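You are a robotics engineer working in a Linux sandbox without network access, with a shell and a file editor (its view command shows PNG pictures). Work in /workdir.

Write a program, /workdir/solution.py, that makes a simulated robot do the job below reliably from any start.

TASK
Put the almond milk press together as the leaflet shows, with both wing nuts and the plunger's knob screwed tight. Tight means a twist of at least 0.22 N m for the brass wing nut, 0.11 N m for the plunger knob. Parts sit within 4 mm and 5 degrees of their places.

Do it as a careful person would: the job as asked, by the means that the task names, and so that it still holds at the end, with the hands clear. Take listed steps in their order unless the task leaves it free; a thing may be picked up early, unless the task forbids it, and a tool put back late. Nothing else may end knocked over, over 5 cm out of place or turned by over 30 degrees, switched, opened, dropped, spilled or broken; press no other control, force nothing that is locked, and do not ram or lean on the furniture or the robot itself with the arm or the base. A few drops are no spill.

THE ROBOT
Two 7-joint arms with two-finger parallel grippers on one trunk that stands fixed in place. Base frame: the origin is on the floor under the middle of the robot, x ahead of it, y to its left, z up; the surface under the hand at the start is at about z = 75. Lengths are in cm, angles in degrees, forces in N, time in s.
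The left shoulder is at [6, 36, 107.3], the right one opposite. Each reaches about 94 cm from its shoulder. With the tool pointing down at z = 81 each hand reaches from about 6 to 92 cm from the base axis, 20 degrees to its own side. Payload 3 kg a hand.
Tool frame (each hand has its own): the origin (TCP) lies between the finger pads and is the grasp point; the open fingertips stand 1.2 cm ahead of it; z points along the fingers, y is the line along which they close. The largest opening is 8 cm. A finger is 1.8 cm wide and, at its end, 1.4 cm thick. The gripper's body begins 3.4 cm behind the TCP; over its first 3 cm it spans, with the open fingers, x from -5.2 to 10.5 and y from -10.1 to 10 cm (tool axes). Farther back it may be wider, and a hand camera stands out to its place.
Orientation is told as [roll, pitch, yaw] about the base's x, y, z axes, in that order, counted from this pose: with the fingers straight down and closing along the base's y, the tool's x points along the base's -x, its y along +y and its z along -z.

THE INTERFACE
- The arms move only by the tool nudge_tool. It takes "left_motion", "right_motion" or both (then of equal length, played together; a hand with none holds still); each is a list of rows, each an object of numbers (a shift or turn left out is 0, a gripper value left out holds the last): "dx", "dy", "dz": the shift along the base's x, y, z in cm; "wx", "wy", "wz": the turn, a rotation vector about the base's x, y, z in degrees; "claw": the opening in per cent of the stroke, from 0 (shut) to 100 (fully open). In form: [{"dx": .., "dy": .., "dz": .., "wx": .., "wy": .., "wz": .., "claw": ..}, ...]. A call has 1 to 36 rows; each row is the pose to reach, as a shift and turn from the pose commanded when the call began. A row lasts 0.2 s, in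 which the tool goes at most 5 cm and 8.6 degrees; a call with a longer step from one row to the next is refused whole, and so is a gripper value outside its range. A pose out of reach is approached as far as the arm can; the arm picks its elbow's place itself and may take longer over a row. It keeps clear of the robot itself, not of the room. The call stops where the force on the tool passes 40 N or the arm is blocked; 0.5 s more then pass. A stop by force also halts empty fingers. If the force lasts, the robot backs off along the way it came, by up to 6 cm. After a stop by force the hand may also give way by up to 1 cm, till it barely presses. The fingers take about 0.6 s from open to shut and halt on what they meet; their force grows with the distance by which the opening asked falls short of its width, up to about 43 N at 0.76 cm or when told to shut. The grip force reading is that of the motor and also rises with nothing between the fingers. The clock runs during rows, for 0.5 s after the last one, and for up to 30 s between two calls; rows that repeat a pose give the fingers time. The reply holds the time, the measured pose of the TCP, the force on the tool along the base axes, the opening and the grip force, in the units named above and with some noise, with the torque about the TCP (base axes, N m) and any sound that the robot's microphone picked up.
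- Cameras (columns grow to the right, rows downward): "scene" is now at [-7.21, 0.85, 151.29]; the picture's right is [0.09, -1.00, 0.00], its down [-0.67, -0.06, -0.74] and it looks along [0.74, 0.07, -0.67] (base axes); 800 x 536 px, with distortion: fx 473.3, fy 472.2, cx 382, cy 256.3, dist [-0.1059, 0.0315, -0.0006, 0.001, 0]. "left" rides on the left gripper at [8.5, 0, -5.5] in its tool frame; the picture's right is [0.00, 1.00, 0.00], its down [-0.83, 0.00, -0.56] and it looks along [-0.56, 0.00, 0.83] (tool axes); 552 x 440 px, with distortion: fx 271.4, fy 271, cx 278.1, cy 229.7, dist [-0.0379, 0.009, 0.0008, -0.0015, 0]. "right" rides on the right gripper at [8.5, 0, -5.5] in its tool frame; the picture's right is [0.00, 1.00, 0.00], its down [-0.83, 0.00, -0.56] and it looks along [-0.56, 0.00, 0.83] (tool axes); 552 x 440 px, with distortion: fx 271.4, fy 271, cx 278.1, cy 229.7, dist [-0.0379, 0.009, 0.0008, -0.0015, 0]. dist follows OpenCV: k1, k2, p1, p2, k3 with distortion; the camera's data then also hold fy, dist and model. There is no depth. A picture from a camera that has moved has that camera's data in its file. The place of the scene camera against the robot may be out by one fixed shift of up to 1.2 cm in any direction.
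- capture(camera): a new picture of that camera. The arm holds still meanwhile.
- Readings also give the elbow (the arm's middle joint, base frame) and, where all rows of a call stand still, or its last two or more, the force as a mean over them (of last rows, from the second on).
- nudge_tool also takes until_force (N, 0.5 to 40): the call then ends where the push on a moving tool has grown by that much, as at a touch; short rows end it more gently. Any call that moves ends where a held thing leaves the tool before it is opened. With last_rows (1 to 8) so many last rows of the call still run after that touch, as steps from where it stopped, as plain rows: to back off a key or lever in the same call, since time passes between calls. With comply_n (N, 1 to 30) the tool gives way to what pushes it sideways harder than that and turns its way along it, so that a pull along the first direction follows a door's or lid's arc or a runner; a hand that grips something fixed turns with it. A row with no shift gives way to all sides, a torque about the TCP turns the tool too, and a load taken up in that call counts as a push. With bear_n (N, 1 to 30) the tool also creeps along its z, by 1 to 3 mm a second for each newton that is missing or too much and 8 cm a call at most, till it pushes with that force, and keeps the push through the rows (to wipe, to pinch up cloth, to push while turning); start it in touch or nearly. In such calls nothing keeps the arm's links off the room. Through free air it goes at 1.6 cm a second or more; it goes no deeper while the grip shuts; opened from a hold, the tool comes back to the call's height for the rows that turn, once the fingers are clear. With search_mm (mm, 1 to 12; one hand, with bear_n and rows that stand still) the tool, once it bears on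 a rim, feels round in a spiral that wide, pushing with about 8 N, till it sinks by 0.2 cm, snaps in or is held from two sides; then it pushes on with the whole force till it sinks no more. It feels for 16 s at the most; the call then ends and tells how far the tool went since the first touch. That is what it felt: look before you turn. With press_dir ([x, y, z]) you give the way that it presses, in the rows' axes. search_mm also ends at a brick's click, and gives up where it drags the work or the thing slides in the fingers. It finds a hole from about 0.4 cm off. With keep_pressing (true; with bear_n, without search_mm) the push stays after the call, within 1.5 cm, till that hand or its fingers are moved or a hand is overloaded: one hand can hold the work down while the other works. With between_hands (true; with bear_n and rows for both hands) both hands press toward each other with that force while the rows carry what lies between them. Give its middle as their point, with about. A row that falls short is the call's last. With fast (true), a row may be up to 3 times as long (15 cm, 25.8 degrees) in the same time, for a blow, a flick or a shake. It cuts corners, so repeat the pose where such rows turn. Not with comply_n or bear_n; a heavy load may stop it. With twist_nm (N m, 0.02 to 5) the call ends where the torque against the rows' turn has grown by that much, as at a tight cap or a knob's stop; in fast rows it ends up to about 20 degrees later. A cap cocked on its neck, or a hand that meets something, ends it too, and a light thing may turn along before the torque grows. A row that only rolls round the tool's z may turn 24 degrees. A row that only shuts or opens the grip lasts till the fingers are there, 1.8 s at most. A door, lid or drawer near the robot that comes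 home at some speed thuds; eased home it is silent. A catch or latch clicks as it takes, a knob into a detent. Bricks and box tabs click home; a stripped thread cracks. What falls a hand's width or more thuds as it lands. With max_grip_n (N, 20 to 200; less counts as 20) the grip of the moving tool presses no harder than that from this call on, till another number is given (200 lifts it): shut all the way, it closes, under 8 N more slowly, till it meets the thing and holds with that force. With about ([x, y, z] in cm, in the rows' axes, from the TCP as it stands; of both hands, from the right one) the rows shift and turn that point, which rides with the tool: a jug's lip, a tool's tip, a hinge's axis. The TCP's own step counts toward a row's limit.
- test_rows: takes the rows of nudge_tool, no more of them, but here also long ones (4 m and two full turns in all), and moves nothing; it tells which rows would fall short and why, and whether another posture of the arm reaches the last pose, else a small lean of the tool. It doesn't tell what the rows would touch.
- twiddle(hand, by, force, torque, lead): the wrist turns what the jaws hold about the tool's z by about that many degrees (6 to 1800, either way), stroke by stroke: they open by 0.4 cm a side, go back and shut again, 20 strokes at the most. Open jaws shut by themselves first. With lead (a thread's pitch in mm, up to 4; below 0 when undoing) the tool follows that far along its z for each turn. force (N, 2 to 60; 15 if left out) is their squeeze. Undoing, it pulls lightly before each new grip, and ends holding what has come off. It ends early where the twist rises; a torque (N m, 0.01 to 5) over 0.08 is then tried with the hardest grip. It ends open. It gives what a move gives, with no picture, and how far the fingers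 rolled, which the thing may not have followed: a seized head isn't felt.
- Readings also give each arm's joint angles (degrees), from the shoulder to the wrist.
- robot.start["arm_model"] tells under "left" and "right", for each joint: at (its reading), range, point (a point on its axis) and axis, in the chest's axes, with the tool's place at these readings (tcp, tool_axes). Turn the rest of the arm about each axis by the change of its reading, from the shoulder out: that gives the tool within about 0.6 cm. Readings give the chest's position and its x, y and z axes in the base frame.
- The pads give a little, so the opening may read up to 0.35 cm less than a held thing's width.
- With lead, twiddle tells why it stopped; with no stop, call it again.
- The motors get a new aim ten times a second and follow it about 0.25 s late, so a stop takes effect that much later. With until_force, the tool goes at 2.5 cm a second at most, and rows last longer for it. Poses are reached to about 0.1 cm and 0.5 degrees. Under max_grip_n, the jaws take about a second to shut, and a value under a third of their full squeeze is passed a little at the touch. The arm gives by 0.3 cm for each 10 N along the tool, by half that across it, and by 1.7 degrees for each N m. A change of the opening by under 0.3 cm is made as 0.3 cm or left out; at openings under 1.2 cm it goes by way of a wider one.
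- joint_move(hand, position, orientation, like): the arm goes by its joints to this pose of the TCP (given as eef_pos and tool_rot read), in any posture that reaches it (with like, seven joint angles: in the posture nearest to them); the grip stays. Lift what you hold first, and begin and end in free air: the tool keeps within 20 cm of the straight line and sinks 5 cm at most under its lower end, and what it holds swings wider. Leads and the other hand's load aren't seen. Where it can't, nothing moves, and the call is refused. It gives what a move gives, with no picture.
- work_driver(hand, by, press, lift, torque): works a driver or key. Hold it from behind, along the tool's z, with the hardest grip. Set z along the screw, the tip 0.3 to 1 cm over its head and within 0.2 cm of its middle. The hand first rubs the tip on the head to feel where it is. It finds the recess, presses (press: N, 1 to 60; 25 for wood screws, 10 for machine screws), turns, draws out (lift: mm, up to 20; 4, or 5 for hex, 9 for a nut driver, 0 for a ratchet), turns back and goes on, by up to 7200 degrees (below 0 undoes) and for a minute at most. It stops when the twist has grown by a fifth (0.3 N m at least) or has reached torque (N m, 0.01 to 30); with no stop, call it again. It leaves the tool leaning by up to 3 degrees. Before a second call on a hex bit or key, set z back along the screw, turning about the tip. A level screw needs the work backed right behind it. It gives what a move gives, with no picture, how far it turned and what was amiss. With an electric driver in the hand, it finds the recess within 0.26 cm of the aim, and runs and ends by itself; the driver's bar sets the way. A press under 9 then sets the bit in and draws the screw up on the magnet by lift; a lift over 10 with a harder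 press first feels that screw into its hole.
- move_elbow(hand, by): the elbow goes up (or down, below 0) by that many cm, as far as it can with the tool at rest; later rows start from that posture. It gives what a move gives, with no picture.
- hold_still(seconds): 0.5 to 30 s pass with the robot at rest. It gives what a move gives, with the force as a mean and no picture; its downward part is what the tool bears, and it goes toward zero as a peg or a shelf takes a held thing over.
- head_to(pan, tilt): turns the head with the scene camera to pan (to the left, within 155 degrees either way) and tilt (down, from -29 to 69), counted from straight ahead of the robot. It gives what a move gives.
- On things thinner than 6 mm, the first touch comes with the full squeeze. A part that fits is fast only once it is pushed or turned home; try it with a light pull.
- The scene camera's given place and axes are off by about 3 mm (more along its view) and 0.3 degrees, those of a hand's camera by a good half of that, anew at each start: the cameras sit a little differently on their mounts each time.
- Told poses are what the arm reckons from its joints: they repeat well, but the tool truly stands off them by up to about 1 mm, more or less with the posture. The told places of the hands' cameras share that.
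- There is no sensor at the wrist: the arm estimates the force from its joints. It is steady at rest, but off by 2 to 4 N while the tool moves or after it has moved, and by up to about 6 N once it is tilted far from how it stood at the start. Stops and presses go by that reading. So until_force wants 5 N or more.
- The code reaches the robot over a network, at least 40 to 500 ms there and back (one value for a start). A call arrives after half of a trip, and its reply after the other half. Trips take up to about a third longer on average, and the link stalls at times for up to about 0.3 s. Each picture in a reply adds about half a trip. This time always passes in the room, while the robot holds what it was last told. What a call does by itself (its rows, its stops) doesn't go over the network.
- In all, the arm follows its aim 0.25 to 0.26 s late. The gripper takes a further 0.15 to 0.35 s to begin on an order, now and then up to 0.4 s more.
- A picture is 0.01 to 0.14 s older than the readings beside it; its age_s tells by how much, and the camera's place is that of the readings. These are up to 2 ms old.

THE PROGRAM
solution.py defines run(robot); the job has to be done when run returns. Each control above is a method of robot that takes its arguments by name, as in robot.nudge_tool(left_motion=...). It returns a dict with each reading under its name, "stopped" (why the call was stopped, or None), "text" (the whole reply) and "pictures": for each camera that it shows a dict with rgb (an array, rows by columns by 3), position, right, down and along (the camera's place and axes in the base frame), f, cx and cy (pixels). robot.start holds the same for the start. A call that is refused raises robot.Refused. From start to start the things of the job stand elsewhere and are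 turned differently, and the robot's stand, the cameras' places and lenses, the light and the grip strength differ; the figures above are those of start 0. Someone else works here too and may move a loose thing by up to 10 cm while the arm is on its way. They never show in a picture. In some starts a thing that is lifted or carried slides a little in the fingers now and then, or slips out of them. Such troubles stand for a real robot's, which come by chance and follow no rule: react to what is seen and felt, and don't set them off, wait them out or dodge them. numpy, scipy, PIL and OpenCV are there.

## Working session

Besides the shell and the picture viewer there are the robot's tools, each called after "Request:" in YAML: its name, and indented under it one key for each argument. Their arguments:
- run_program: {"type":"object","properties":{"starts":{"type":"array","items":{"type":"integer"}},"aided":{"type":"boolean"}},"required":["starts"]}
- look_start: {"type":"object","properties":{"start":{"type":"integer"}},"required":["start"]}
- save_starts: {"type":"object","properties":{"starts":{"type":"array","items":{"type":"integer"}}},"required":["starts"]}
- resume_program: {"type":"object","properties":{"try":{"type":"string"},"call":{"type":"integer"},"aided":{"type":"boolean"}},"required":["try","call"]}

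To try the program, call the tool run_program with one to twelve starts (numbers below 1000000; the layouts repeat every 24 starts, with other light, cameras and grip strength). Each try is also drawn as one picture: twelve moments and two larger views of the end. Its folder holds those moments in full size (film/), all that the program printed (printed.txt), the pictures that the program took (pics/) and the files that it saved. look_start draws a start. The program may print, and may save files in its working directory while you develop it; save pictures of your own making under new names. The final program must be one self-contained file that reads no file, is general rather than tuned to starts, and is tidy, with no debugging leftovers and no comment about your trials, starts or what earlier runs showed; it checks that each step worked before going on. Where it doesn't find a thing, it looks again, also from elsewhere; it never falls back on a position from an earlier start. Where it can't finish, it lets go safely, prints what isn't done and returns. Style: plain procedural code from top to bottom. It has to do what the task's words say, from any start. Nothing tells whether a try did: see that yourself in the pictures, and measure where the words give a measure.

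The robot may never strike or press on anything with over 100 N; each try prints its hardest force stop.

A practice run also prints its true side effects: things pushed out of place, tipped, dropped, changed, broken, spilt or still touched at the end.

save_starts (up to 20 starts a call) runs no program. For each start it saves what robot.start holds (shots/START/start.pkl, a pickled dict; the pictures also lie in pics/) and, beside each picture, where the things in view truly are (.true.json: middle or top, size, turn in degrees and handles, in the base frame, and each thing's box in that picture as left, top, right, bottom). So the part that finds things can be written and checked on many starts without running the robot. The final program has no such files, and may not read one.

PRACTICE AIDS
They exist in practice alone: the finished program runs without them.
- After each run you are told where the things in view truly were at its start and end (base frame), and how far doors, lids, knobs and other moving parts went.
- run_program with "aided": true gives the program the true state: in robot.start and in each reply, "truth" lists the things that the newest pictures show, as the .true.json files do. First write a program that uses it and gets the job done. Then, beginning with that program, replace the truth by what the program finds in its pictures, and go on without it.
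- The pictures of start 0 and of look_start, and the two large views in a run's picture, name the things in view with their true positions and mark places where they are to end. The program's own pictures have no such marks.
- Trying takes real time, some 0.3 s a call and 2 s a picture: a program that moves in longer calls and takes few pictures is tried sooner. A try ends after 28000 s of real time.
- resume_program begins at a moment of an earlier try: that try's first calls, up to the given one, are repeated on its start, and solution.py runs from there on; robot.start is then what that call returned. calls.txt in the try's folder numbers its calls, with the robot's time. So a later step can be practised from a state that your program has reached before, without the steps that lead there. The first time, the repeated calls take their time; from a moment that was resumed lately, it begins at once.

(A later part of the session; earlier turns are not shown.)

```bash
cd /workdir && cat src/00_head.py src/10_shapes.py src/20_fit.py
```

```text
"""Puts the almond milk press together.

Each part is found in the pictures by fitting a model of its edges, is carried by a grasp that was
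checked for reach and clearance, and is looked at again in its place. Lengths are in cm, angles in
degrees, and a pose is a 4 x 4 matrix in the base frame.
"""
import itertools

import cv2
import numpy as np
from scipy.spatial.transform import Rotation

HANDS = ("left", "right")
X, Y, Z = np.eye(3)


# ---------------------------------------------------------------- poses

def pose_at(place=(0, 0, 0), axes=np.eye(3)):
    pose = np.eye(4)
    pose[:3, :3], pose[:3, 3] = axes, place
    return pose


def shift(x=0.0, y=0.0, z=0.0):
    return pose_at((x, y, z))


def turn(axis, angle=1.0):
    """A turn by angle about a unit axis, or by a rotation vector alone."""
    return pose_at(axes=cv2.Rodrigues(np.radians(angle) * np.asarray(axis, float))[0])


def inverse(pose):
    return np.linalg.inv(pose)


def apply(pose, points):
    return np.asarray(points, float) @ pose[:3, :3].T + pose[:3, 3]


def unit(vectors):
    return vectors / np.maximum(np.linalg.norm(vectors, axis=-1, keepdims=True), 1e-9)


def turn_between(a, b):
    """The rotation vector, in base axes, that leads from pose a to pose b."""
    return Rotation.from_matrix(b[:3, :3] @ a[:3, :3].T).as_rotvec(degrees=True)


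def angle_between(u, v):
    return float(np.degrees(np.arccos(np.clip(unit(u) @ unit(v), -1, 1))))


def tilt_of(pose):
    return angle_between(pose[:3, 2], Z)


def heading_of(vector):
    return float(np.degrees(np.arctan2(vector[1], vector[0])))


def turned_about(pose, rotation, point):
    """The pose after a turn (in base axes) about a point."""
    return pose_at(point) @ rotation @ pose_at(-np.asarray(point, float)) @ pose


def aligning(u, v):
    """The smallest turn that brings direction u onto direction v."""
    axis = np.cross(u, v)
    return turn(unit(axis) if np.linalg.norm(axis) > 1e-6 else X, angle_between(u, v))


# ---------------------------------------------------------------- shapes of the parts

FIELD_STEP = 0.04


def outline_field(outline):
    """The signed distance from a flat outline, as a table."""
    corner = outline.min(0) - 1.5
    width, height = np.ceil((outline.max(0) + 1.5 - corner) / FIELD_STEP).astype(int)
    mask = np.zeros((height, width), np.uint8)
    cv2.fillPoly(mask, [np.round((outline - corner) / FIELD_STEP * 16).astype(np.int32)], 1, shift=4)
    outside = cv2.distanceTransform(1 - mask, cv2.DIST_L2, 5)
    inside = cv2.distanceTransform(mask, cv2.DIST_L2, 5)
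    return dict(corner=corner, field=(outside - inside + mask) * FIELD_STEP)


def outline_sides(outline):
    """Each side of an anticlockwise outline: its ends, its outward normal and the normal before it."""
    ends = np.roll(outline, -1, 0)
    along = unit(ends - outline)
    normals = np.c_[along[:, 1], -along[:, 0]]
    return zip(outline, ends, normals, np.roll(normals, 1, 0))


def spread(a, b, step):
    count = max(1, int(round(np.linalg.norm(np.subtract(b, a)) / step)))
    return a + np.subtract(b, a) * ((np.arange(count) + 0.5) / count)[:, None]


def edge_rows(points, tangents, normals_a, normals_b, sharp):
    """Edge samples: place, direction, the normals of the faces that meet, and whether it is a crease."""
    columns = np.broadcast_arrays(points, tangents, normals_a, normals_b)
    return np.c_[np.concatenate(columns, -1).reshape(-1, 12), np.full(columns[0].size // 3, float(sharp))]


def lathed(profile, step, frame=np.eye(4)):
    """A body of revolution from its anticlockwise (radius, height) profile."""
    profile = np.array(profile, float)

    def swept(flat, angles):
        flat = np.reshape(flat, (-1, 1, 2))
        return np.stack(np.broadcast_arrays(flat[..., 0] * np.cos(angles), flat[..., 0] * np.sin(angles),
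                                            flat[..., 1]), -1)

    edges, meridians = [], np.radians(np.arange(0, 360, 10))
    for a, b, normal, before in outline_sides(profile):
        if a[0] > 0:
            around = np.linspace(0, 2 * np.pi, max(12, int(2 * np.pi * a[0] / step)), endpoint=False)
            edges.append(edge_rows(swept(a, around), swept((1, 0), around + np.pi / 2), swept(normal, around),
                                   swept(before, around), normal @ before < 0.6))
        if normal[0] > 0.1:
            edges.append(edge_rows(swept(spread(a, b, step), meridians), swept(unit(b - a), meridians),
                                   swept(normal, meridians - np.pi / 36), swept(normal, meridians + np.pi / 36), False))
    across_axis = np.where(profile[:, :1] == 0, profile - (1, 0), profile)
    return dict(outline_field(across_axis), frame=frame, thickness=None, edges=np.vstack(edges))


def slab(outline, thickness, step, frame=np.eye(4)):
    """An anticlockwise outline in the xy plane, drawn up along z."""
    outline, edges = np.array(outline, float), []
    for a, b, normal, before in outline_sides(outline):
        for height, face in ((0, -Z), (thickness, Z)):
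            edges.append(edge_rows(spread(np.r_[a, height], np.r_[b, height], step), unit(np.r_[b - a, 0]),
                                   np.r_[normal, 0], face, True))
        edges.append(edge_rows(spread(np.r_[a, 0], np.r_[a, thickness], step), Z, np.r_[normal, 0],
                               np.r_[before, 0], normal @ before < 0.6))
    return dict(outline_field(outline), frame=frame, thickness=thickness, edges=np.vstack(edges))


def rectangle(length, width, bevel=0.0):
    x, y = length / 2, width / 2
    if not bevel:
        return [(x, -y), (x, y), (-x, y), (-x, -y)]
    half = [(x - bevel, -y), (x - 0.3 * bevel, 0.3 * bevel - y), (x, bevel - y),
            (x, y - bevel), (x - 0.3 * bevel, y - 0.3 * bevel), (x - bevel, y)]
    return half + [(-u, -v) for u, v in half]


def hole_rim(x, height, radius, face):
    outward = circle(1, 0, 14)
    return edge_rows((x, 0, height) + radius * outward, np.cross(Z, outward), face, face, True)


def drawn_line(a, b, frame):
    return moved_edges(frame, edge_rows(spread(a, b, 1.5), unit(np.subtract(b, a)), Z, Z, True))


def moved_edges(pose, edges):
    turned = (edges[:, 3:12].reshape(-1, 3) @ pose[:3, :3].T).reshape(-1, 9)
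    return np.c_[apply(pose, edges[:, :3]), turned, edges[:, 12]]


def shape(solids, marks=(), colour=None, core=()):
    """Joins solids, and edges that are only drawn on them, into a part that shows its colour at the core points."""
    edges = np.vstack([*marks, *(moved_edges(solid["frame"], solid["edges"]) for solid in solids)])
    middle = (edges[:, :3].min(0) + edges[:, :3].max(0)) / 2
    return dict(solids=solids, marks=list(marks), edges=edges, colour=colour, core=np.reshape(core, (-1, 3)),
                middle=middle, reach=edges[:, :3].max(0) - middle, radius=np.linalg.norm(edges[:, :3] - middle, axis=1).max())


def joined(form, part, pose):
    """A shape with a part added at a pose in its frame."""
    return shape(form["solids"] + [dict(solid, frame=pose @ solid["frame"]) for solid in part["solids"]],
                 form["marks"] + [moved_edges(pose, mark) for mark in part["marks"]], form["colour"], form["core"])


def lattice(xs, ys, zs):
    return np.array(list(itertools.product(xs, ys, zs)), float)


def circle(radius, height, count=8):
    around = np.arange(count) * 2 * np.pi / count
    return np.c_[radius * np.cos(around), radius * np.sin(around), np.full(count, height)]


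def distance_to(kind, pose, points):
    """The signed distance of points from a part."""
    nearest = np.inf
    for solid in SHAPES[kind]["solids"]:
        local = apply(inverse(pose @ solid["frame"]), points)
        round_body = solid["thickness"] is None
        flat = np.stack([np.hypot(local[..., 0], local[..., 1]), local[..., 2]], -1) if round_body else local[..., :2]
        cell = (flat - solid["corner"]) / FIELD_STEP
        within = np.clip(cell, 0, np.array(solid["field"].shape[::-1]) - 1)
        index = (within + 0.5).astype(int)
        gap = solid["field"][index[..., 1], index[..., 0]]
        beyond = np.abs(cell - within) * FIELD_STEP
        gap = np.where(beyond.any(-1), np.hypot(beyond.max(-1) + gap, beyond.min(-1)), gap)
        if not round_body:
            over = np.abs(local[..., 2] - solid["thickness"] / 2) - solid["thickness"] / 2
            gap = np.where((gap > 0) & (over > 0), np.hypot(gap, over), np.maximum(gap, over))
        nearest = np.minimum(nearest, gap)
    return nearest


# Each part's frame has its origin under its middle and z up as it is built in. x runs along the
# line of the posts, the stand's bar, the crossbar and the wings.
POST_X = 7.8
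BASE_TOP = 2.2
POST_TOP = 18.0
BOARD_TOP = 1.0
POST = [(0, BASE_TOP), (0.4, BASE_TOP), (0.4, POST_TOP - 0.3), (0.28, POST_TOP), (0, POST_TOP)]
RING = [(5.36 + 0.21 * np.cos(angle), BASE_TOP + 0.1 + 0.21 * np.sin(angle)) for angle in np.arange(8) * np.pi / 4]
WING = [(0.7, 0.38), (1.68, 0.7), (1.85, 1.65), (1.78, 1.95), (1.58, 2.1), (1.02, 2.1), (0.7, 1.1)]
WING_FRAME = turn(X, 90) @ shift(z=-0.19)
PAGE_FRAME = turn(Y, -57) @ shift(16.4, 0, -0.3)
PANEL_LINES = ([((-14.4, y, 0.3), (11.5, y, 0.3)) for y in range(-20, 21, 10)]
               + [((x, -20, 0.3), (x, 20, 0.3)) for x in np.linspace(-14.4, 11.5, 4)])

SHAPES = dict(
    base=shape([slab(rectangle(19.9, 13.4), 1.85, 0.9, shift(z=0.12)), lathed(RING, 0.7),
                lathed(POST, 0.7, shift(POST_X)), lathed(POST, 0.7, shift(-POST_X))],
               colour="beech", core=lattice((-8.8, -6.2, 6.2, 8.8), (-5.5, -3.8, 3.8, 5.5), (1.9,))),
    bowl=shape([lathed([(0, 0), (4.9, 0), (5.62, 4.4), (5.44, 4.5), (4.78, 0.22), (0, 0.22)], 0.6)]),
    stand=shape([lathed([(3.15, 0), (4.53, 0), (4.53, 1.97), (4.2, 2), (3.98, 1.76), (3.98, 1.2), (3.15, 1.16)], 0.6),
                 slab(rectangle(6.25, 0.8), 1.16, 0.4)], colour="pale", core=circle(3.9, 1.1)),
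    disc=shape([lathed([(0, 0), (3.87, 0.04), (3.88, 0.18), (0.67, 0.2), (0.67, 1.45), (0.5, 1.6), (0, 1.6)], 0.3)],
               colour="pale", core=np.r_[circle(3.4, 0.1), circle(1.2, 0.1, 4)]),
    cylinder=shape([lathed([(3.58, 0), (3.85, 0), (3.85, 6.8), (3.9, 7.4), (3.58, 7.4)], 0.5)]),
    plunger=shape([lathed([(0, 0), (3.51, 0), (3.52, 2.1), (0.5, 2.1), (0.5, 15.1), (0.4, 15.2), (0.4, 16.5),
                           (0.28, 16.75), (0, 16.75)], 0.5)], colour="pale", core=circle(2.6, 1.5)),
    sleeve=shape([lathed([(0.44, 0), (0.87, 0), (0.875, 12.8), (0.44, 12.75)], 0.35)],
                 colour="black", core=lattice((0,), (0,), np.linspace(0.8, 12, 8))),
    crossbar=shape([slab(rectangle(19.6, 3.58, 0.7), 1.56, 0.6)],
                   [hole_rim(x, height, radius, face) for x, radius in ((-POST_X, 0.45), (0, 0.56), (POST_X, 0.45))
                    for height, face in ((0, -Z), (1.56, Z))],
                   colour="walnut", core=lattice((-8.8, -5.5, -2, 2, 5.5, 8.8), (-1, 1), (0.8,))),
    nut=shape([lathed([(0.42, 0), (0.8, 0), (0.8, 1.1), (0.42, 1.1)], 0.15),
               slab(WING, 0.38, 0.15, WING_FRAME), slab(WING, 0.38, 0.15, turn(Z, 180) @ WING_FRAME)],
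              colour="brass", core=np.r_[circle(0.55, 0.3, 4), lattice((-1.35, 1.35), (0,), (0.9, 1.35, 1.8))]),
    knob=shape([lathed([(0, 0), (1.05, 0), (1.05, 1.3), (1.95, 1.65), (1.97, 3), (1.75, 3.3), (1, 3.53), (0, 3.6)], 0.25)],
               colour="walnut", core=np.r_[circle(1.4, 2.4, 6), circle(0.5, 0.5, 3), circle(0.5, 3.1, 3)]),
    board=shape([slab(rectangle(28, 29), 0.85, 1.0)],
                colour="bamboo", core=lattice((-13, -4, 4, 13), (-13.5, -4, 4, 13.5), (0.9,))),
    peg=shape([lathed([(0, 0), (0.4, 0), (0.4, 2), (0, 2)], 0.5)]),
    leaflet=shape([slab(rectangle(30.4, 41.4), 0.3, 1.5, PAGE_FRAME)], [drawn_line(a, b, PAGE_FRAME) for a, b in PANEL_LINES]),
)

# The range of each colour in log red/green, log green/blue and log brightness against the picture's.
COLOURS = dict(beech=((0.21, 0.28), (0.24, 0.42), (-0.8, 0.2)), bamboo=((0.13, 0.195), (0.24, 0.44), (-0.9, 0.3)),
               walnut=((0.24, 0.42), (0.1, 0.28), (-1.8, -0.55)), brass=((0.08, 0.55), (0.55, 9), (-2, 1)),
               black=((-0.05, 0.16), (-0.08, 0.22), (-9, -1.05)), pale=((-0.04, 0.06), (-0.05, 0.1), (-1, 1)))


# ---------------------------------------------------------------- fitting shapes to pictures

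def to_pixels(view, points):
    local = apply(view["inverse"], points)
    flat = local[..., :2] / np.maximum(local[..., 2:], 0.1)
    x, y = np.moveaxis(np.clip(flat, -1.6, 1.6), -1, 0)
    k1, k2, p1, p2, k3 = view["dist"]
    r2 = x * x + y * y
    scale = 1 + r2 * (k1 + r2 * (k2 + r2 * k3))
    return np.stack([x * scale + 2 * p1 * x * y + p2 * (r2 + 2 * x * x),
                     y * scale + 2 * p2 * x * y + p1 * (r2 + 2 * y * y)], -1) * view["focal"] + view["centre"]


def to_level(view, pixels, height):
    """Where the rays through pixels meet a level plane."""
    flat = (np.asarray(pixels, float).reshape(-1, 1, 2) - view["centre"]) / view["focal"]
    flat = cv2.undistortPoints(flat, np.eye(3), view["dist"])[:, 0]
    rays = np.c_[flat, np.ones(len(flat))] @ view["pose"][:3, :3].T
    eye = view["pose"][:3, 3]
    return eye + rays * ((height - eye[2]) / np.minimum(rays[:, 2], -1e-3))[:, None]


def sample(image, pixels):
    flat = np.reshape(pixels, (-1, pixels.shape[-2], 2)).astype(np.float32)
    values = cv2.remap(image, flat, None, cv2.INTER_LINEAR, borderMode=cv2.BORDER_REPLICATE)
    return values.reshape(pixels.shape[:-1] + image.shape[2:])


def colour_cast(rgb):
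    """The colour that grey things have in a picture."""
    pixels, cast = rgb[::3, ::3].reshape(-1, 3) + 1.0, np.ones(3)
    pixels = pixels[(pixels[:, 1] > np.percentile(pixels[:, 1], 40)) & (pixels.max(1) < 250)]
    for share in (70, 50, 35):
        saturation = (pixels / cast).max(1) / (pixels / cast).min(1)
        greys = pixels[saturation <= np.percentile(saturation, share)]
        cast = np.median(greys / greys[:, 1:2], 0)
    return cast


def make_view(picture, pose, cast=1.0):
    """A picture with its camera; its tones are the brightness and two colour differences."""
    smooth = cv2.GaussianBlur(((picture["rgb"] + 1.0) / cast).astype(np.float32), (0, 0), 0.6)
    red, green, blue = np.moveaxis(smooth / np.float32(np.percentile(smooth[..., 1], 75)), -1, 0)
    tones = np.dstack([(red + green + blue) / 3, red - blue, 1.5 * (red - green)])
    hues = np.log(np.dstack([red / green, green / blue, green]))
    height, width = red.shape
    free = np.zeros((height, width), np.float32)
    free[3:-3, 3:-3] = 1
    return dict(rgb=picture["rgb"], tones=tones, hues=hues, free=free, pose=pose, inverse=inverse(pose),
                focal=np.array([picture["f"], picture.get("fy", picture["f"])]),
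                centre=np.array([picture["cx"], picture["cy"]]), dist=np.array(picture.get("dist", np.zeros(5)), float))


def hidden_by(kind, pose, points, eye):
    """Which points a part hides from the eye."""
    middle, radius = apply(pose, SHAPES[kind]["middle"]), SHAPES[kind]["radius"]
    rays = unit(eye - points)
    nearest = np.sum((middle - points) * rays, 1)
    half = np.sqrt(np.maximum(radius ** 2 - np.sum((middle - points) ** 2, 1) + nearest ** 2, 0))
    travelled, end = np.maximum(nearest - half, 0.12), nearest + half
    hidden = np.zeros(len(points), bool)
    going = np.flatnonzero((half > 0) & (travelled < end))
    while len(going):
        gap = distance_to(kind, pose, points[going] + rays[going] * travelled[going, None])
        hidden[going] = gap < -0.03
        travelled[going] += np.maximum(gap, 0.1)
        going = going[~hidden[going] & (travelled[going] < end[going])]
    return hidden


def facing_edges(kind, pose, eye):
    """The creases and outlines of a part that face the eye."""
    edges = SHAPES[kind]["edges"]
    toward = apply(inverse(pose), eye) - edges[:, :3]
    front_a, front_b = np.sum(edges[:, 6:9] * toward, 1) > 0, np.sum(edges[:, 9:12] * toward, 1) > 0
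    return edges[(front_a != front_b) | (front_a & (edges[:, 12] > 0))]


def seen_edges(kind, pose, view, others=(), masked=True):
    """The edge samples that a view shows, given the other parts about."""
    eye = view["pose"][:3, 3]
    edges = facing_edges(kind, pose, eye)
    if masked and len(edges):
        edges = edges[sample(view["free"], to_pixels(view, apply(pose, edges[:, :3]))) > 0.99]
    for other, other_pose in [(kind, pose), *others]:
        lifted = apply(pose, edges[:, :3] + 0.04 * (edges[:, 6:9] + edges[:, 9:12]))
        edges = edges[~hidden_by(other, other_pose, lifted, eye)]
    return edges


def edge_pixels(view, pose, edges):
    """The pixels of edge samples, and the picture's directions along and across them."""
    pixels = to_pixels(view, apply(pose, edges[:, :3]))
    along = unit(to_pixels(view, apply(pose, edges[:, :3] + 0.02 * edges[:, 3:6])) - pixels)
    return pixels, along, along[:, ::-1] * (1, -1)


def nearest_edges(view, pixels, along, across, reach):
    """For each sample, how far across it the picture's edge lies, and how strong that is."""
    steps = np.arange(-np.ceil(reach) - 1, np.ceil(reach) + 1.1, 0.5)
    line = pixels[:, None] + across[:, None] * steps[:, None]
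    tones = sum(sample(view["tones"], line + side * along[:, None]) for side in (-1.2, 0, 1.2)) / 3
    slope = np.linalg.norm(tones[:, 2:] - tones[:, :-2], axis=-1)
    before, here, after = slope[:, :-2], slope[:, 1:-1], slope[:, 2:]
    steps = steps[2:-2]
    merit = np.sqrt(here) * np.exp(-0.5 * (steps / (0.7 * reach)) ** 2) * ((here >= before) & (here > after))
    best = np.arange(len(pixels)), merit.argmax(1)
    bend = np.maximum(2 * here[best] - before[best] - after[best], 1e-6)
    offset = steps[best[1]] + np.clip(0.25 * (after[best] - before[best]) / bend, -0.25, 0.25)
    return offset, here[best] * (merit[best] > 0)


def edge_support(view, pose, edges):
    """From 0 to 1 for each sample: whether the picture has an edge there that runs the same way."""
    pixels, along, across = edge_pixels(view, pose, edges)
    offset, strength = nearest_edges(view, pixels, along, across, 1.5)
    found = pixels + offset[:, None] * across
    lengthwise = np.linalg.norm(sample(view["tones"], found + along) - sample(view["tones"], found - along), axis=-1) / 2
    clean = np.maximum(strength - 1.5 * lengthwise, 0)
    return clean ** 2 / (clean ** 2 + 0.02 ** 2) * np.exp(-0.5 * (offset / 0.9) ** 2)


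def fit(kind, pose, views, others=(), reaches=(6, 4, 2.5, 2, 1.5), slack=(2, 2, 2, 20, 20, 20), anchor=None):
    """Moves a pose until the part's edges lie on those of the pictures; gives the pose and a score from 0 to 1.

    slack tells how far the part is expected to lie from the anchor, along and about the base's axes.
    """
    anchor = pose if anchor is None else anchor
    middle = SHAPES[kind]["middle"]
    stiffness = 1 / (np.array(slack, float) * np.r_[np.ones(3), np.full(3, np.pi / 180)]) ** 2
    for number, reach in enumerate(np.repeat(reaches, 2)):
        if number % 4 == 0:
            seen = [(view, seen_edges(kind, pose, view, others)) for view in views]
            seen = [(view, edges) for view, edges in seen if len(edges) >= 8]
        if not seen:
            return pose, 0.0
        pivot = apply(pose, middle)
        normal = np.diag(stiffness)
        pull = stiffness * np.r_[apply(anchor, middle) - pivot, np.radians(turn_between(pose, anchor))]
        for view, edges in seen:
            pixels, along, across = edge_pixels(view, pose, edges)
            offset, strength = nearest_edges(view, pixels, along, across, reach)
            points = apply(pose, edges[:, :3])
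            by_shift = np.sum((to_pixels(view, points + 0.01 * np.eye(3)[:, None]) - pixels) * across, -1).T / 0.01
            rows = np.c_[by_shift, np.cross(points - pivot, by_shift)]
            weight = strength / (strength + 0.04) / (1 + (offset / (0.35 * reach)) ** 2) ** 2 / reach
            normal = normal + rows.T @ (rows * weight[:, None])
            pull = pull + rows.T @ (weight * offset)
        step = np.linalg.solve(normal, pull)
        pose = shift(*step[:3]) @ turned_about(pose, turn(np.degrees(step[3:])), pivot)
    return pose, float(np.concatenate([edge_support(view, pose, edges) for view, edges in seen]).mean())


def colour_match(hues, colour):
    low, high = np.array(COLOURS[colour], np.float32).T
    outside = np.maximum(np.maximum(low - hues, hues - high), 0) / np.float32([0.03, 0.06, 0.25])
    return np.exp(-np.sum(outside ** 2, -1))


def colour_score(kind, pose, views, others=()):
    """From 0 to 1: whether the views show the part's colour where it would be."""
    matches = []
    for view in views if SHAPES[kind]["colour"] else ():
        points = apply(pose, SHAPES[kind]["core"])
        pixels = to_pixels(view, points)
        seen = sample(view["free"], pixels) > 0.99
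        for other, other_pose in others:
            seen &= ~hidden_by(other, other_pose, points, view["pose"][:3, 3])
        matches.extend(colour_match(sample(view["hues"], pixels), SHAPES[kind]["colour"])[seen])
    return float(np.mean(matches)) if matches else 1.0
```

```bash
cd /workdir && cat src/30_arm.py src/40_robot.py src/45_find.py
```

```text
# ---------------------------------------------------------------- the arm and the hand

DOWN = np.diag([-1.0, 1.0, -1.0, 1.0])
SIDE = dict(left=1, right=-1)
UPPER_ARM, FOREARM, WRIST_OFFSET, WRIST_TO_TCP = 32.66, 39.28, 8.8, 20.7
FULL_OPENING = 8.0


def balls(xs, ys, zs, radius):
    return np.array([(x, y, z, radius) for x in xs for y in ys for z in zs], float)


FINGER = np.vstack([balls((-0.6, 0, 0.6), (0.3, 1.1), (-0.3, 0.3, 0.9), 0.3), balls((-0.5, 0.5), (1.45,), (-1.4,), 0.5),
                    balls((-0.3, 0.3), (1.7,), (-2.6,), 0.8)])
HAND_BODY = np.vstack([balls((-1.1, 1.1), np.linspace(-9.3, 9.3, 14), (-4.3,), 0.9),
                       balls((0,), np.linspace(-8.2, 8.2, 10), (-6.2, -9), 2.1),
                       balls((-4.8, -3.3), (-1.3, 0, 1.3), (-4.95, -6.3, -7.7), 0.5),
                       balls((9.1,), (0,), (-6.4,), 2.1), balls((4, 6), (0,), (-8.5,), 1.0),
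                       balls((-2.2, 2.2), (-2.2, 2.2), (-12.5,), 1.7), balls((0,), (-7, 7), (-13,), 2.3),
                       balls((0,), (0,), (-15, -19, -23, -27), 4.7)])


def hand_balls(opening):
    """The hand as balls (x, y, z, radius) in the tool's frame."""
    finger = FINGER + (0, opening / 2, 0, 0)
    return np.vstack([finger, finger * (1, -1, 1, 1), HAND_BODY])


def posture(hand, poses):
    """How the arm stands, elbow up, for each of some tool poses."""
    shoulder = np.array([6, 36 * SIDE[hand], 107.3])
    pointing = poses[:, :3, 2]
    hub = poses[:, :3, 3] - WRIST_TO_TCP * pointing

    def square_to(vectors, axes):
        return unit(vectors - axes * np.sum(vectors * axes, 1, keepdims=True))

    def signed_angle(a, b, axes):
        return np.degrees(np.arctan2(np.sum(np.cross(a, b) * axes, 1), np.sum(a * b, 1)))

    outward = square_to(hub - shoulder + 20 * Z, pointing)
    for _ in range(8):
        wrist = hub - WRIST_OFFSET * outward
        span = np.linalg.norm(wrist - shoulder, axis=1, keepdims=True)
        ahead = (wrist - shoulder) / span
        above = square_to(Z, ahead)
        cosine = np.clip((UPPER_ARM ** 2 + span ** 2 - FOREARM ** 2) / (2 * UPPER_ARM * span), -1, 1)
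        elbow = shoulder + UPPER_ARM * (cosine * ahead + np.sqrt(1 - cosine ** 2) * above)
        hinge = np.cross(above, ahead)
        forearm = unit(unit(wrist - elbow) + 0.215 * np.cross(hinge, unit(wrist - elbow)))
        # With the wrist nearly straight the elbow gives way, and the wrist keeps to the arm's plane.
        across = forearm - pointing * np.sum(forearm * pointing, 1, keepdims=True)
        straight = np.maximum(0.45 - np.linalg.norm(across, axis=1, keepdims=True), 0)
        outward = unit(outward + 2 * unit(across + 2 * straight * np.cross(pointing, hinge)))
    bend_axis = np.cross(outward, pointing)
    roll = SIDE[hand] * signed_angle(-poses[:, :3, 0], outward, pointing)
    return dict(span=span[:, 0], wrist=wrist, forearm=forearm, inward=-SIDE[hand] * bend_axis,
                swing=signed_angle(hinge, bend_axis, forearm), bend=signed_angle(forearm, pointing, bend_axis),
                roll=(roll + 225) % 360 - 225)


def strain(hand, poses):
    """0 where the arm is at ease, 1 and more where it is out of reach or at a joint's limit."""
    arm = posture(hand, poses)
    return np.max([0 * arm["span"], (arm["span"] - 65) / 6.2, (34 - arm["span"]) / 8, (30 - arm["bend"]) / 35,
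                   (arm["bend"] - 135) / 25, (np.abs(arm["swing"]) - 70) / 45, (np.abs(arm["roll"] + 45) - 110) / 40], 0)


def arm_balls(hand, poses, opening):
    """The centres of the balls of hand, wrist and forearm for each pose, and their radii."""
    arm, local = posture(hand, poses), hand_balls(opening)
    links = np.array([(0, 0, 5.8), (0, 4, 5.8), (0, 8, 5.6), (8, 8, 5), (16, 6, 5.5), (24, 0, 6.5)])
    centres = (arm["wrist"][:, None] - links[:, :1] * arm["forearm"][:, None] + links[:, 1:2] * arm["inward"][:, None])
    return np.concatenate([carried(poses, local[:, :3]), centres], 1), np.r_[local[:, 3], links[:, 2]]


def carried(poses, points):
    return points @ poses[:, :3, :3].transpose(0, 2, 1) + poses[:, None, :3, 3]


# ---------------------------------------------------------------- driving the robot

CAMERA_MOUNT = shift(8.5, 0, -5.5) @ turn(Y, -34.24) @ turn(Z, 90)
PAD_EDGES = [((0.96, 4.15, 0.91), (0.96, 4.8, 0.91)), ((0.96, 4.883, 0.8), (0.96, 4.883, -0.35)),
             ((0.76, 4.8, -0.556), (-0.54, 4.8, -0.556)), ((-0.49, 4.15, -0.725), (-0.49, 4.65, -0.725))]
SHAPES["pads"] = dict(shape([], [edge_rows(spread(np.multiply(a, mirror), np.multiply(b, mirror), 0.07),
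                                           unit(np.subtract(b, a) * mirror), X, X, True)
                                 for a, b in PAD_EDGES for mirror in ((1, 1, 1), (1, -1, 1))]),
                      middle=CAMERA_MOUNT[:3, 3], radius=0)

# The latest readings, and what has been measured about the cameras and the pose readings.
READING = {}
CAMERA_FIX = {}
COLOUR_CAST = {}
READING_BIAS = {}


def command(robot, name, **arguments):
    reply = getattr(robot, name)(**arguments)
    READING.update(reply)
    return reply


def read_pose(hand):
    axes = Rotation.from_euler("xyz", READING[hand + "_tool_rot"], degrees=True).as_matrix()
    return pose_at(READING[hand + "_eef_pos"], axes) @ DOWN


def offset_between(a, b):
    return np.r_[b[:3, 3] - a[:3, 3], turn_between(a, b)]


def offset_by(pose, offset):
    return shift(*offset[:3]) @ turned_about(pose, turn(offset[3:]), pose[:3, 3])


def tool_pose(hand):
    """The tool's pose in the frame that the hand's camera reports in."""
    return offset_by(read_pose(hand), np.mean(READING_BIAS[hand][-6:], 0))


def opening_of(hand):
    return READING[hand + "_grip_width"]


def camera_pose(picture):
    axes = np.array([picture["right"], picture["down"], picture["along"]], float).T
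    return pose_at(picture["position"], Rotation.from_matrix(axes).as_matrix())


def calibrate_hand_camera(hand, picture):
    """Finds how the camera sits on its mount from where it sees the open fingers' pads."""
    view = make_view(picture, CAMERA_MOUNT)
    tries = [fit("pads", pose_at(start), [view], slack=(0.3, 0.3, 0.3, 0.17, 0.17, 0.17), anchor=np.eye(4))
             for start in 0.2 * np.r_[np.eye(3), -np.eye(3)]]
    pads, score = max(tries, key=lambda result: result[1])
    CAMERA_FIX[hand] = inverse(pads) @ CAMERA_MOUNT
    COLOUR_CAST[hand] = colour_cast(picture["rgb"])
    return score


def hand_view(hand, picture, opening):
    tool = camera_pose(picture) @ inverse(CAMERA_MOUNT)
    view = dict(make_view(picture, tool @ CAMERA_FIX[hand], COLOUR_CAST[hand]), tool=tool)
    pad = itertools.product((-0.95, 0.95), (-0.05, 1.5), (-0.65, 1.25))
    stem = itertools.product((-1.1, 1.1), (0.6, 2.6), (-3.4, -2.0))
    neck = itertools.product((-1.0, 1.0), (0.8, 1.5), (-0.6,))
    for block in (np.array(list(pad)), np.array([*stem, *neck])):
        for side in (1, -1):
            corners = to_pixels(view, apply(tool, (block + (0, opening / 2, 0)) * (1, side, 1)))
            cv2.fillConvexPoly(view["free"], cv2.convexHull(corners.astype(np.int32)), 0)
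    view["free"] = cv2.erode(view["free"], np.ones((3, 3), np.uint8))
    return view


def look(robot, hand):
    picture = robot.capture(camera=hand)["pictures"][hand]
    view = hand_view(hand, picture, opening_of(hand))
    READING_BIAS[hand].append(offset_between(read_pose(hand), view["tool"]))
    return view


def line_between(a, b, step=3.0, turn_step=7.0, wind=0):
    """Poses from a (left out) to b; wind adds whole turns about the tool's z."""
    swing = aligning(a[:3, 2], b[:3, 2])
    roll = turn_between(np.eye(4), inverse(swing @ a) @ b)[2] + 360 * wind
    swing = turn_between(np.eye(4), swing)
    travel = b[:3, 3] - a[:3, 3]
    count = int(np.ceil(max(np.linalg.norm(travel) / step, np.hypot(np.linalg.norm(swing), roll) / turn_step, 1)))
    return [pose_at(a[:3, 3] + part * travel, (turn(swing, part) @ a @ turn(Z, roll * part))[:3, :3])
            for part in np.arange(1, count + 1) / count]


def row_of(offset):
    return dict(zip(("dx", "dy", "dz", "wx", "wy", "wz"), map(float, offset)))


def rows_for(start, poses, opening=None):
    rows = [row_of(offset_between(start, pose)) for pose in poses]
    if opening is not None:
        rows = [dict(row, claw=float(np.clip(100 * opening / FULL_OPENING, 0, 100))) for row in rows]
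    return rows


def follow(robot, hand, poses, opening=None, **options):
    """Plays a path; gives the reason if it was stopped."""
    start = tool_pose(hand)
    for first in range(0, len(poses), 22):
        piece = poses[first:first + 22]
        stopped = command(robot, "nudge_tool", **{hand + "_motion": rows_for(start, piece, opening)}, **options)["stopped"]
        if stopped:
            return stopped
        start = piece[-1]
    return None


def move(robot, hand, target, step=3.0, opening=None, **options):
    return follow(robot, hand, line_between(tool_pose(hand), target, step), opening, **options)


def is_near(a, b, distance, angle):
    offset = offset_between(a, b)
    return np.linalg.norm(offset[:3]) < distance and np.linalg.norm(offset[3:]) < angle


def move_exactly(robot, hand, target):
    """Moves, and makes up for what the arm fell short; tells whether it got there."""
    for _ in range(3):
        if is_near(tool_pose(hand), target, 0.035, 0.2):
            break
        if move(robot, hand, target, 2.0):
            return False
    return is_near(tool_pose(hand), target, 0.2, 1.0)


def feel_down(robot, hand, depth, step=0.3):
    """Lowers the tool by depth, or till it meets something; gives how far it fell short."""
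    start = tool_pose(hand)
    move(robot, hand, shift(z=-depth) @ start, step, until_force=6)
    return depth - (start[2, 3] - tool_pose(hand)[2, 3])


def rise(robot, hand, height, step=1.5):
    return move(robot, hand, shift(z=height) @ tool_pose(hand), step)


def set_jaws(robot, hand, opening, **options):
    command(robot, "nudge_tool", **{hand + "_motion": rows_for(np.eye(4), [np.eye(4)] * 2, opening)}, **options)
    return opening_of(hand)


# ---------------------------------------------------------------- finding things on the table

TABLE = 75.0
EDGE_WAYS = 8

# The pose of each thing that has been found, by name; a name begins with the thing's kind.
WORLD = {}

# How each kind may lie: its tilts about its own x, and the turn after which it looks the same.
AS_LAID_OUT = dict(board=[(0, 180)], press=[(0, 180)], crossbar=[(0, 180)], nut=[(90, 360), (122, 360)],
                   knob=[(0, 0), (180, 0), (99, 360)])
AS_FALLEN = dict(bowl=[(180, 0)], stand=[(180, 0)], disc=[(158, 360)], cylinder=[(180, 0), (90, 360)],
                 plunger=[(102, 360)], sleeve=[(90, 180)], crossbar=[(90, 180)],
                 nut=[(0, 180), (65, 360), (140, 360), (180, 180)])
ON_THE_TABLE = ("press", "board", "leaflet")
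TIPS = np.array([np.eye(4)] + [turn(axis, angle) for angle in range(2, 17, 2) for axis in circle(1, 0, 16)])


def kind_of(name):
    return name.split()[0]


def middle_of(name, pose=None):
    return apply(WORLD[name] if pose is None else pose, SHAPES[kind_of(name)]["middle"])


def things_near(point, reach, skip=()):
    return [(kind_of(name), pose) for name, pose in WORLD.items() if name not in skip and kind_of(name) != "board"
            and np.linalg.norm(middle_of(name) - point) < reach + SHAPES[kind_of(name)]["radius"]]


def level_at(points):
    """The height of the table, or of a board on it, under points."""
    on_board = np.zeros(np.shape(points)[:-1], bool)
    for name in WORLD:
        if kind_of(name) == "board":
            on_board |= np.all(np.abs(apply(inverse(WORLD[name]), points)[..., :2]) < (14, 14.5), -1)
    return TABLE + BOARD_TOP * on_board


def lying(kind, axes):
    """The pose with these axes in which a part rests on the plane z = 0, its middle over the origin."""
    x, y, _ = apply(axes, SHAPES[kind]["middle"])
    return shift(-x, -y, -apply(axes, SHAPES[kind]["edges"][:, :3])[:, 2].min()) @ axes


def settled(kind, pose):
    """The pose at rest nearest to a pose: level, or tipped over a board's edge."""
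    points, middle = apply(pose, SHAPES[kind]["edges"][:, :3]), middle_of(kind, pose)
    tipped = carried(TIPS, points[points[:, 2] < points[:, 2].min() + 2.2] - middle) + middle
    lifts = (level_at(tipped) - tipped[..., 2]).max(1)
    return shift(z=lifts.min()) @ turned_about(pose, TIPS[lifts.argmin()], middle)


def resting_poses(kind, fallen):
    step = min(20, 65 / SHAPES[kind]["radius"])
    if kind == "leaflet":
        return [turn(Z, heading) for heading in np.arange(-15, 15, step)]
    ways = AS_LAID_OUT.get(kind, [(0, 0)]) + (AS_FALLEN.get(kind, []) if fallen else [])
    poses = [lying(kind, turn(Z, heading) @ turn(X, tilt))
             for tilt, period in ways for heading in np.arange(0, max(period, 1), step)]
    if kind in ("plunger", "cylinder"):
        poses += [lying(kind, turn(Z, heading) @ turn(X, 9)) for heading in range(0, 360, 45)]
    return poses


def search_maps(view):
    """Pictures without distortion: one of the edges for each way they may run, one for each colour, and the mask."""
    if "maps" not in view:
        by_x, by_y = (cv2.Sobel(view["tones"], -1, *order, scale=0.125) for order in ((1, 0), (0, 1)))
        doubled = np.sum(by_x ** 2 - by_y ** 2 + 2j * by_x * by_y, -1)
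        edges = doubled / (np.sum(by_x ** 2 + by_y ** 2, -1) + 0.03 ** 2)
        maps = []
        for way in range(EDGE_WAYS):
            along = np.real(edges * np.exp(-2j * np.pi * way / EDGE_WAYS)).astype(np.float32)
            along = cv2.GaussianBlur(cv2.dilate(np.maximum(2 * along - np.abs(edges), 0), np.ones((3, 3))), (0, 0), 0.8)
            maps.append(along - 0.6 * cv2.GaussianBlur(along, (0, 0), 6))
        maps += [colour_match(view["hues"], colour) for colour in COLOURS] + [1]
        lens = np.diag(np.r_[view["focal"], 1]) + np.outer(np.r_[view["centre"], 0], Z)
        table = cv2.initUndistortRectifyMap(lens, view["dist"], None, lens, view["free"].shape[::-1], cv2.CV_32FC1)
        view["maps"] = np.array([cv2.remap(np.float32(layer * view["free"]), *table, cv2.INTER_LINEAR) for layer in maps])
        view["maps"][:, [0, -1]] = view["maps"][:, :, [0, -1]] = 0
    return view["maps"]


def read_maps(view, places, points, layers):
    """What the maps hold at points set off from each of some places, and whether the view shows them."""
    maps = search_maps(view)
    local = np.float32(apply(view["inverse"], places))[:, None] + np.float32(points @ view["pose"][:3, :3])
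    pixels = local[..., :2] / np.maximum(local[..., 2:], 1) * np.float32(view["focal"]) + np.float32(view["centre"] + 0.5)
    columns, rows = (np.clip(pixels[..., axis], 0, maps.shape[2 - axis] - 1).astype(int) for axis in (0, 1))
    return maps[layers, rows, columns], maps[-1, rows, columns]


def views_of(point, views, count):
    """The nearest views that have a point in their picture."""
    showing = [view for view in views if np.all(np.abs(to_pixels(view, point) / view["centre"] - 1) < 0.97)]
    return sorted(showing, key=lambda view: np.linalg.norm(view["pose"][:3, 3] - point))[:count]


def colour_at(kind, places, points, views):
    layer = EDGE_WAYS + list(COLOURS).index(SHAPES[kind]["colour"])
    match, seen = np.sum([read_maps(view, places, points, layer) for view in views], (0, 3))
    return match / (seen + 0.3)


def edges_at(kind, places, pose, views):
    totals = np.zeros((2, len(places)))
    placed = pose_at(places.mean(0)) @ pose
    for view in views:
        edges = seen_edges(kind, placed, view, masked=False)
        if len(edges):
            edges = edges[np.linspace(0, len(edges) - 1, 70).astype(int)]
            across = edge_pixels(view, placed, edges)[2]
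            ways = np.round(np.arctan2(across[:, 1], across[:, 0]) / np.pi * EDGE_WAYS).astype(int) % EDGE_WAYS
            totals += np.sum(read_maps(view, places, apply(pose, edges[:, :3]), ways), 2)
    return totals[0] / (totals[1] + 20)


def likely_poses(kind, views, area, fallen, count):
    """Tries the part at every place of an area (two corners) in every way it may lie; gives the best few poses."""
    form, poses, found = SHAPES[kind], resting_poses(kind, fallen), []
    step, side = (0.6, 18) if kind in ON_THE_TABLE else (0.4, 12)
    for x, y in itertools.product(*(np.arange(low, high - step, side) for low, high in zip(*area))):
        places = lattice(np.arange(x, min(x + side, area[1][0]), step), np.arange(y, min(y + side, area[1][1]), step), (0,))
        places[:, 2] = TABLE if kind in ON_THE_TABLE else level_at(places)
        near = views_of(places.mean(0), views, 4) or views[-1:]
        if form["colour"] and kind not in ON_THE_TABLE:
            middles = np.unique(np.round([apply(pose, form["core"].mean(0)) * Z for pose in poses]), axis=0)
            places = places[np.max([colour_at(kind, places, middle[None], near) for middle in middles], 0) > 0.15]
        for pose in poses if len(places) else ():
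            colour = colour_at(kind, places, apply(pose, form["core"]), near) if form["colour"] else np.ones(len(places))
            coloured = colour > max(0.3, 0.7 * colour.max())
            if coloured.any():
                scores = edges_at(kind, places[coloured], pose, near) * colour[coloured]
                found += [(scores[index], pose_at(places[coloured][index]) @ pose) for index in np.argsort(-scores)[:12]]
    best = []
    for _, pose in sorted(found, key=lambda entry: -entry[0]):
        alike = [other for other in best
                 if np.linalg.norm(middle_of(kind, other) - middle_of(kind, pose)) < min(0.6 * form["radius"], 3)]
        if len(alike) < (6 if kind == "nut" else 3) and all(np.linalg.norm(turn_between(other, pose)) > 25 for other in alike):
            best.append(pose)
        if len(best) == count:
            break
    return best


def judged_fit(name, pose, views, slack, reaches=(4, 2.5, 1.5)):
    """Fits a thing with the others in the way; gives its pose and a score for its edges and colour."""
    kind = kind_of(name)
    others = things_near(middle_of(name, pose), 15, [name])
    pose, score = fit(kind, pose, views, others, reaches, slack)
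    return pose, score * min(1.0, 0.2 + colour_score(kind, pose, views, others))


def best_of(results):
    return max(results, key=lambda result: result[1])


def fit_at_rest(name, pose, views):
    """Fits a thing that lies on the table or a board, or on the edge of one."""
    kind = kind_of(name)
    if kind in ON_THE_TABLE:
        return judged_fit(name, pose, views, (2, 2, 0.003, 0.02, 0.02, 10), (6, 4, 2.5, 1.5))
    if kind == "nut":
        return judged_fit(name, pose, views, (1, 1, 0.08, 10, 10, 20), (4, 2.5, 2, 1.5))
    results = [judged_fit(name, pose, views, (1, 1, 0.05, 2, 2, 20))]
    rest = settled(kind, results[0][0])
    if np.linalg.norm(turn_between(rest, results[0][0])) > 2.5 or abs(rest[2, 3] - results[0][0][2, 3]) > 0.3:
        results.append(judged_fit(name, rest, views, (1, 1, 0.05, 2, 2, 20)))
    return best_of(results)


def stands_free(name, pose):
    """Whether a thing at this pose would be clear of all others."""
    points = apply(pose, SHAPES[kind_of(name)]["edges"][::5, :3])
    return all(np.mean(distance_to(kind_of(other), WORLD[other], points) < 0.2) < 0.12 for other in WORLD
               if other != name and (kind_of(other) == "board") == (kind_of(name) == "board"))


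def around(point, reach):
    return np.subtract(point[:2], reach), np.add(point[:2], reach)


def find(name, views, area, fallen=False):
    """The best pose for a thing in an area, and its score."""
    kind, results = kind_of(name), [(None, 0.0)]
    for pose in likely_poses(kind, views, area, fallen, 12 if kind == "nut" else 9):
        near = views_of(middle_of(kind, pose) * (1, 1, 0) + TABLE * Z, views, 4) or views[-1:]
        for heading in range(0, 180, 20) if kind == "stand" and stands_free(name, pose) else (0,):
            result = fit_at_rest(name, pose @ turn(Z, heading), near)
            if stands_free(name, result[0]):
                results.append(result)
    return best_of(results)
```

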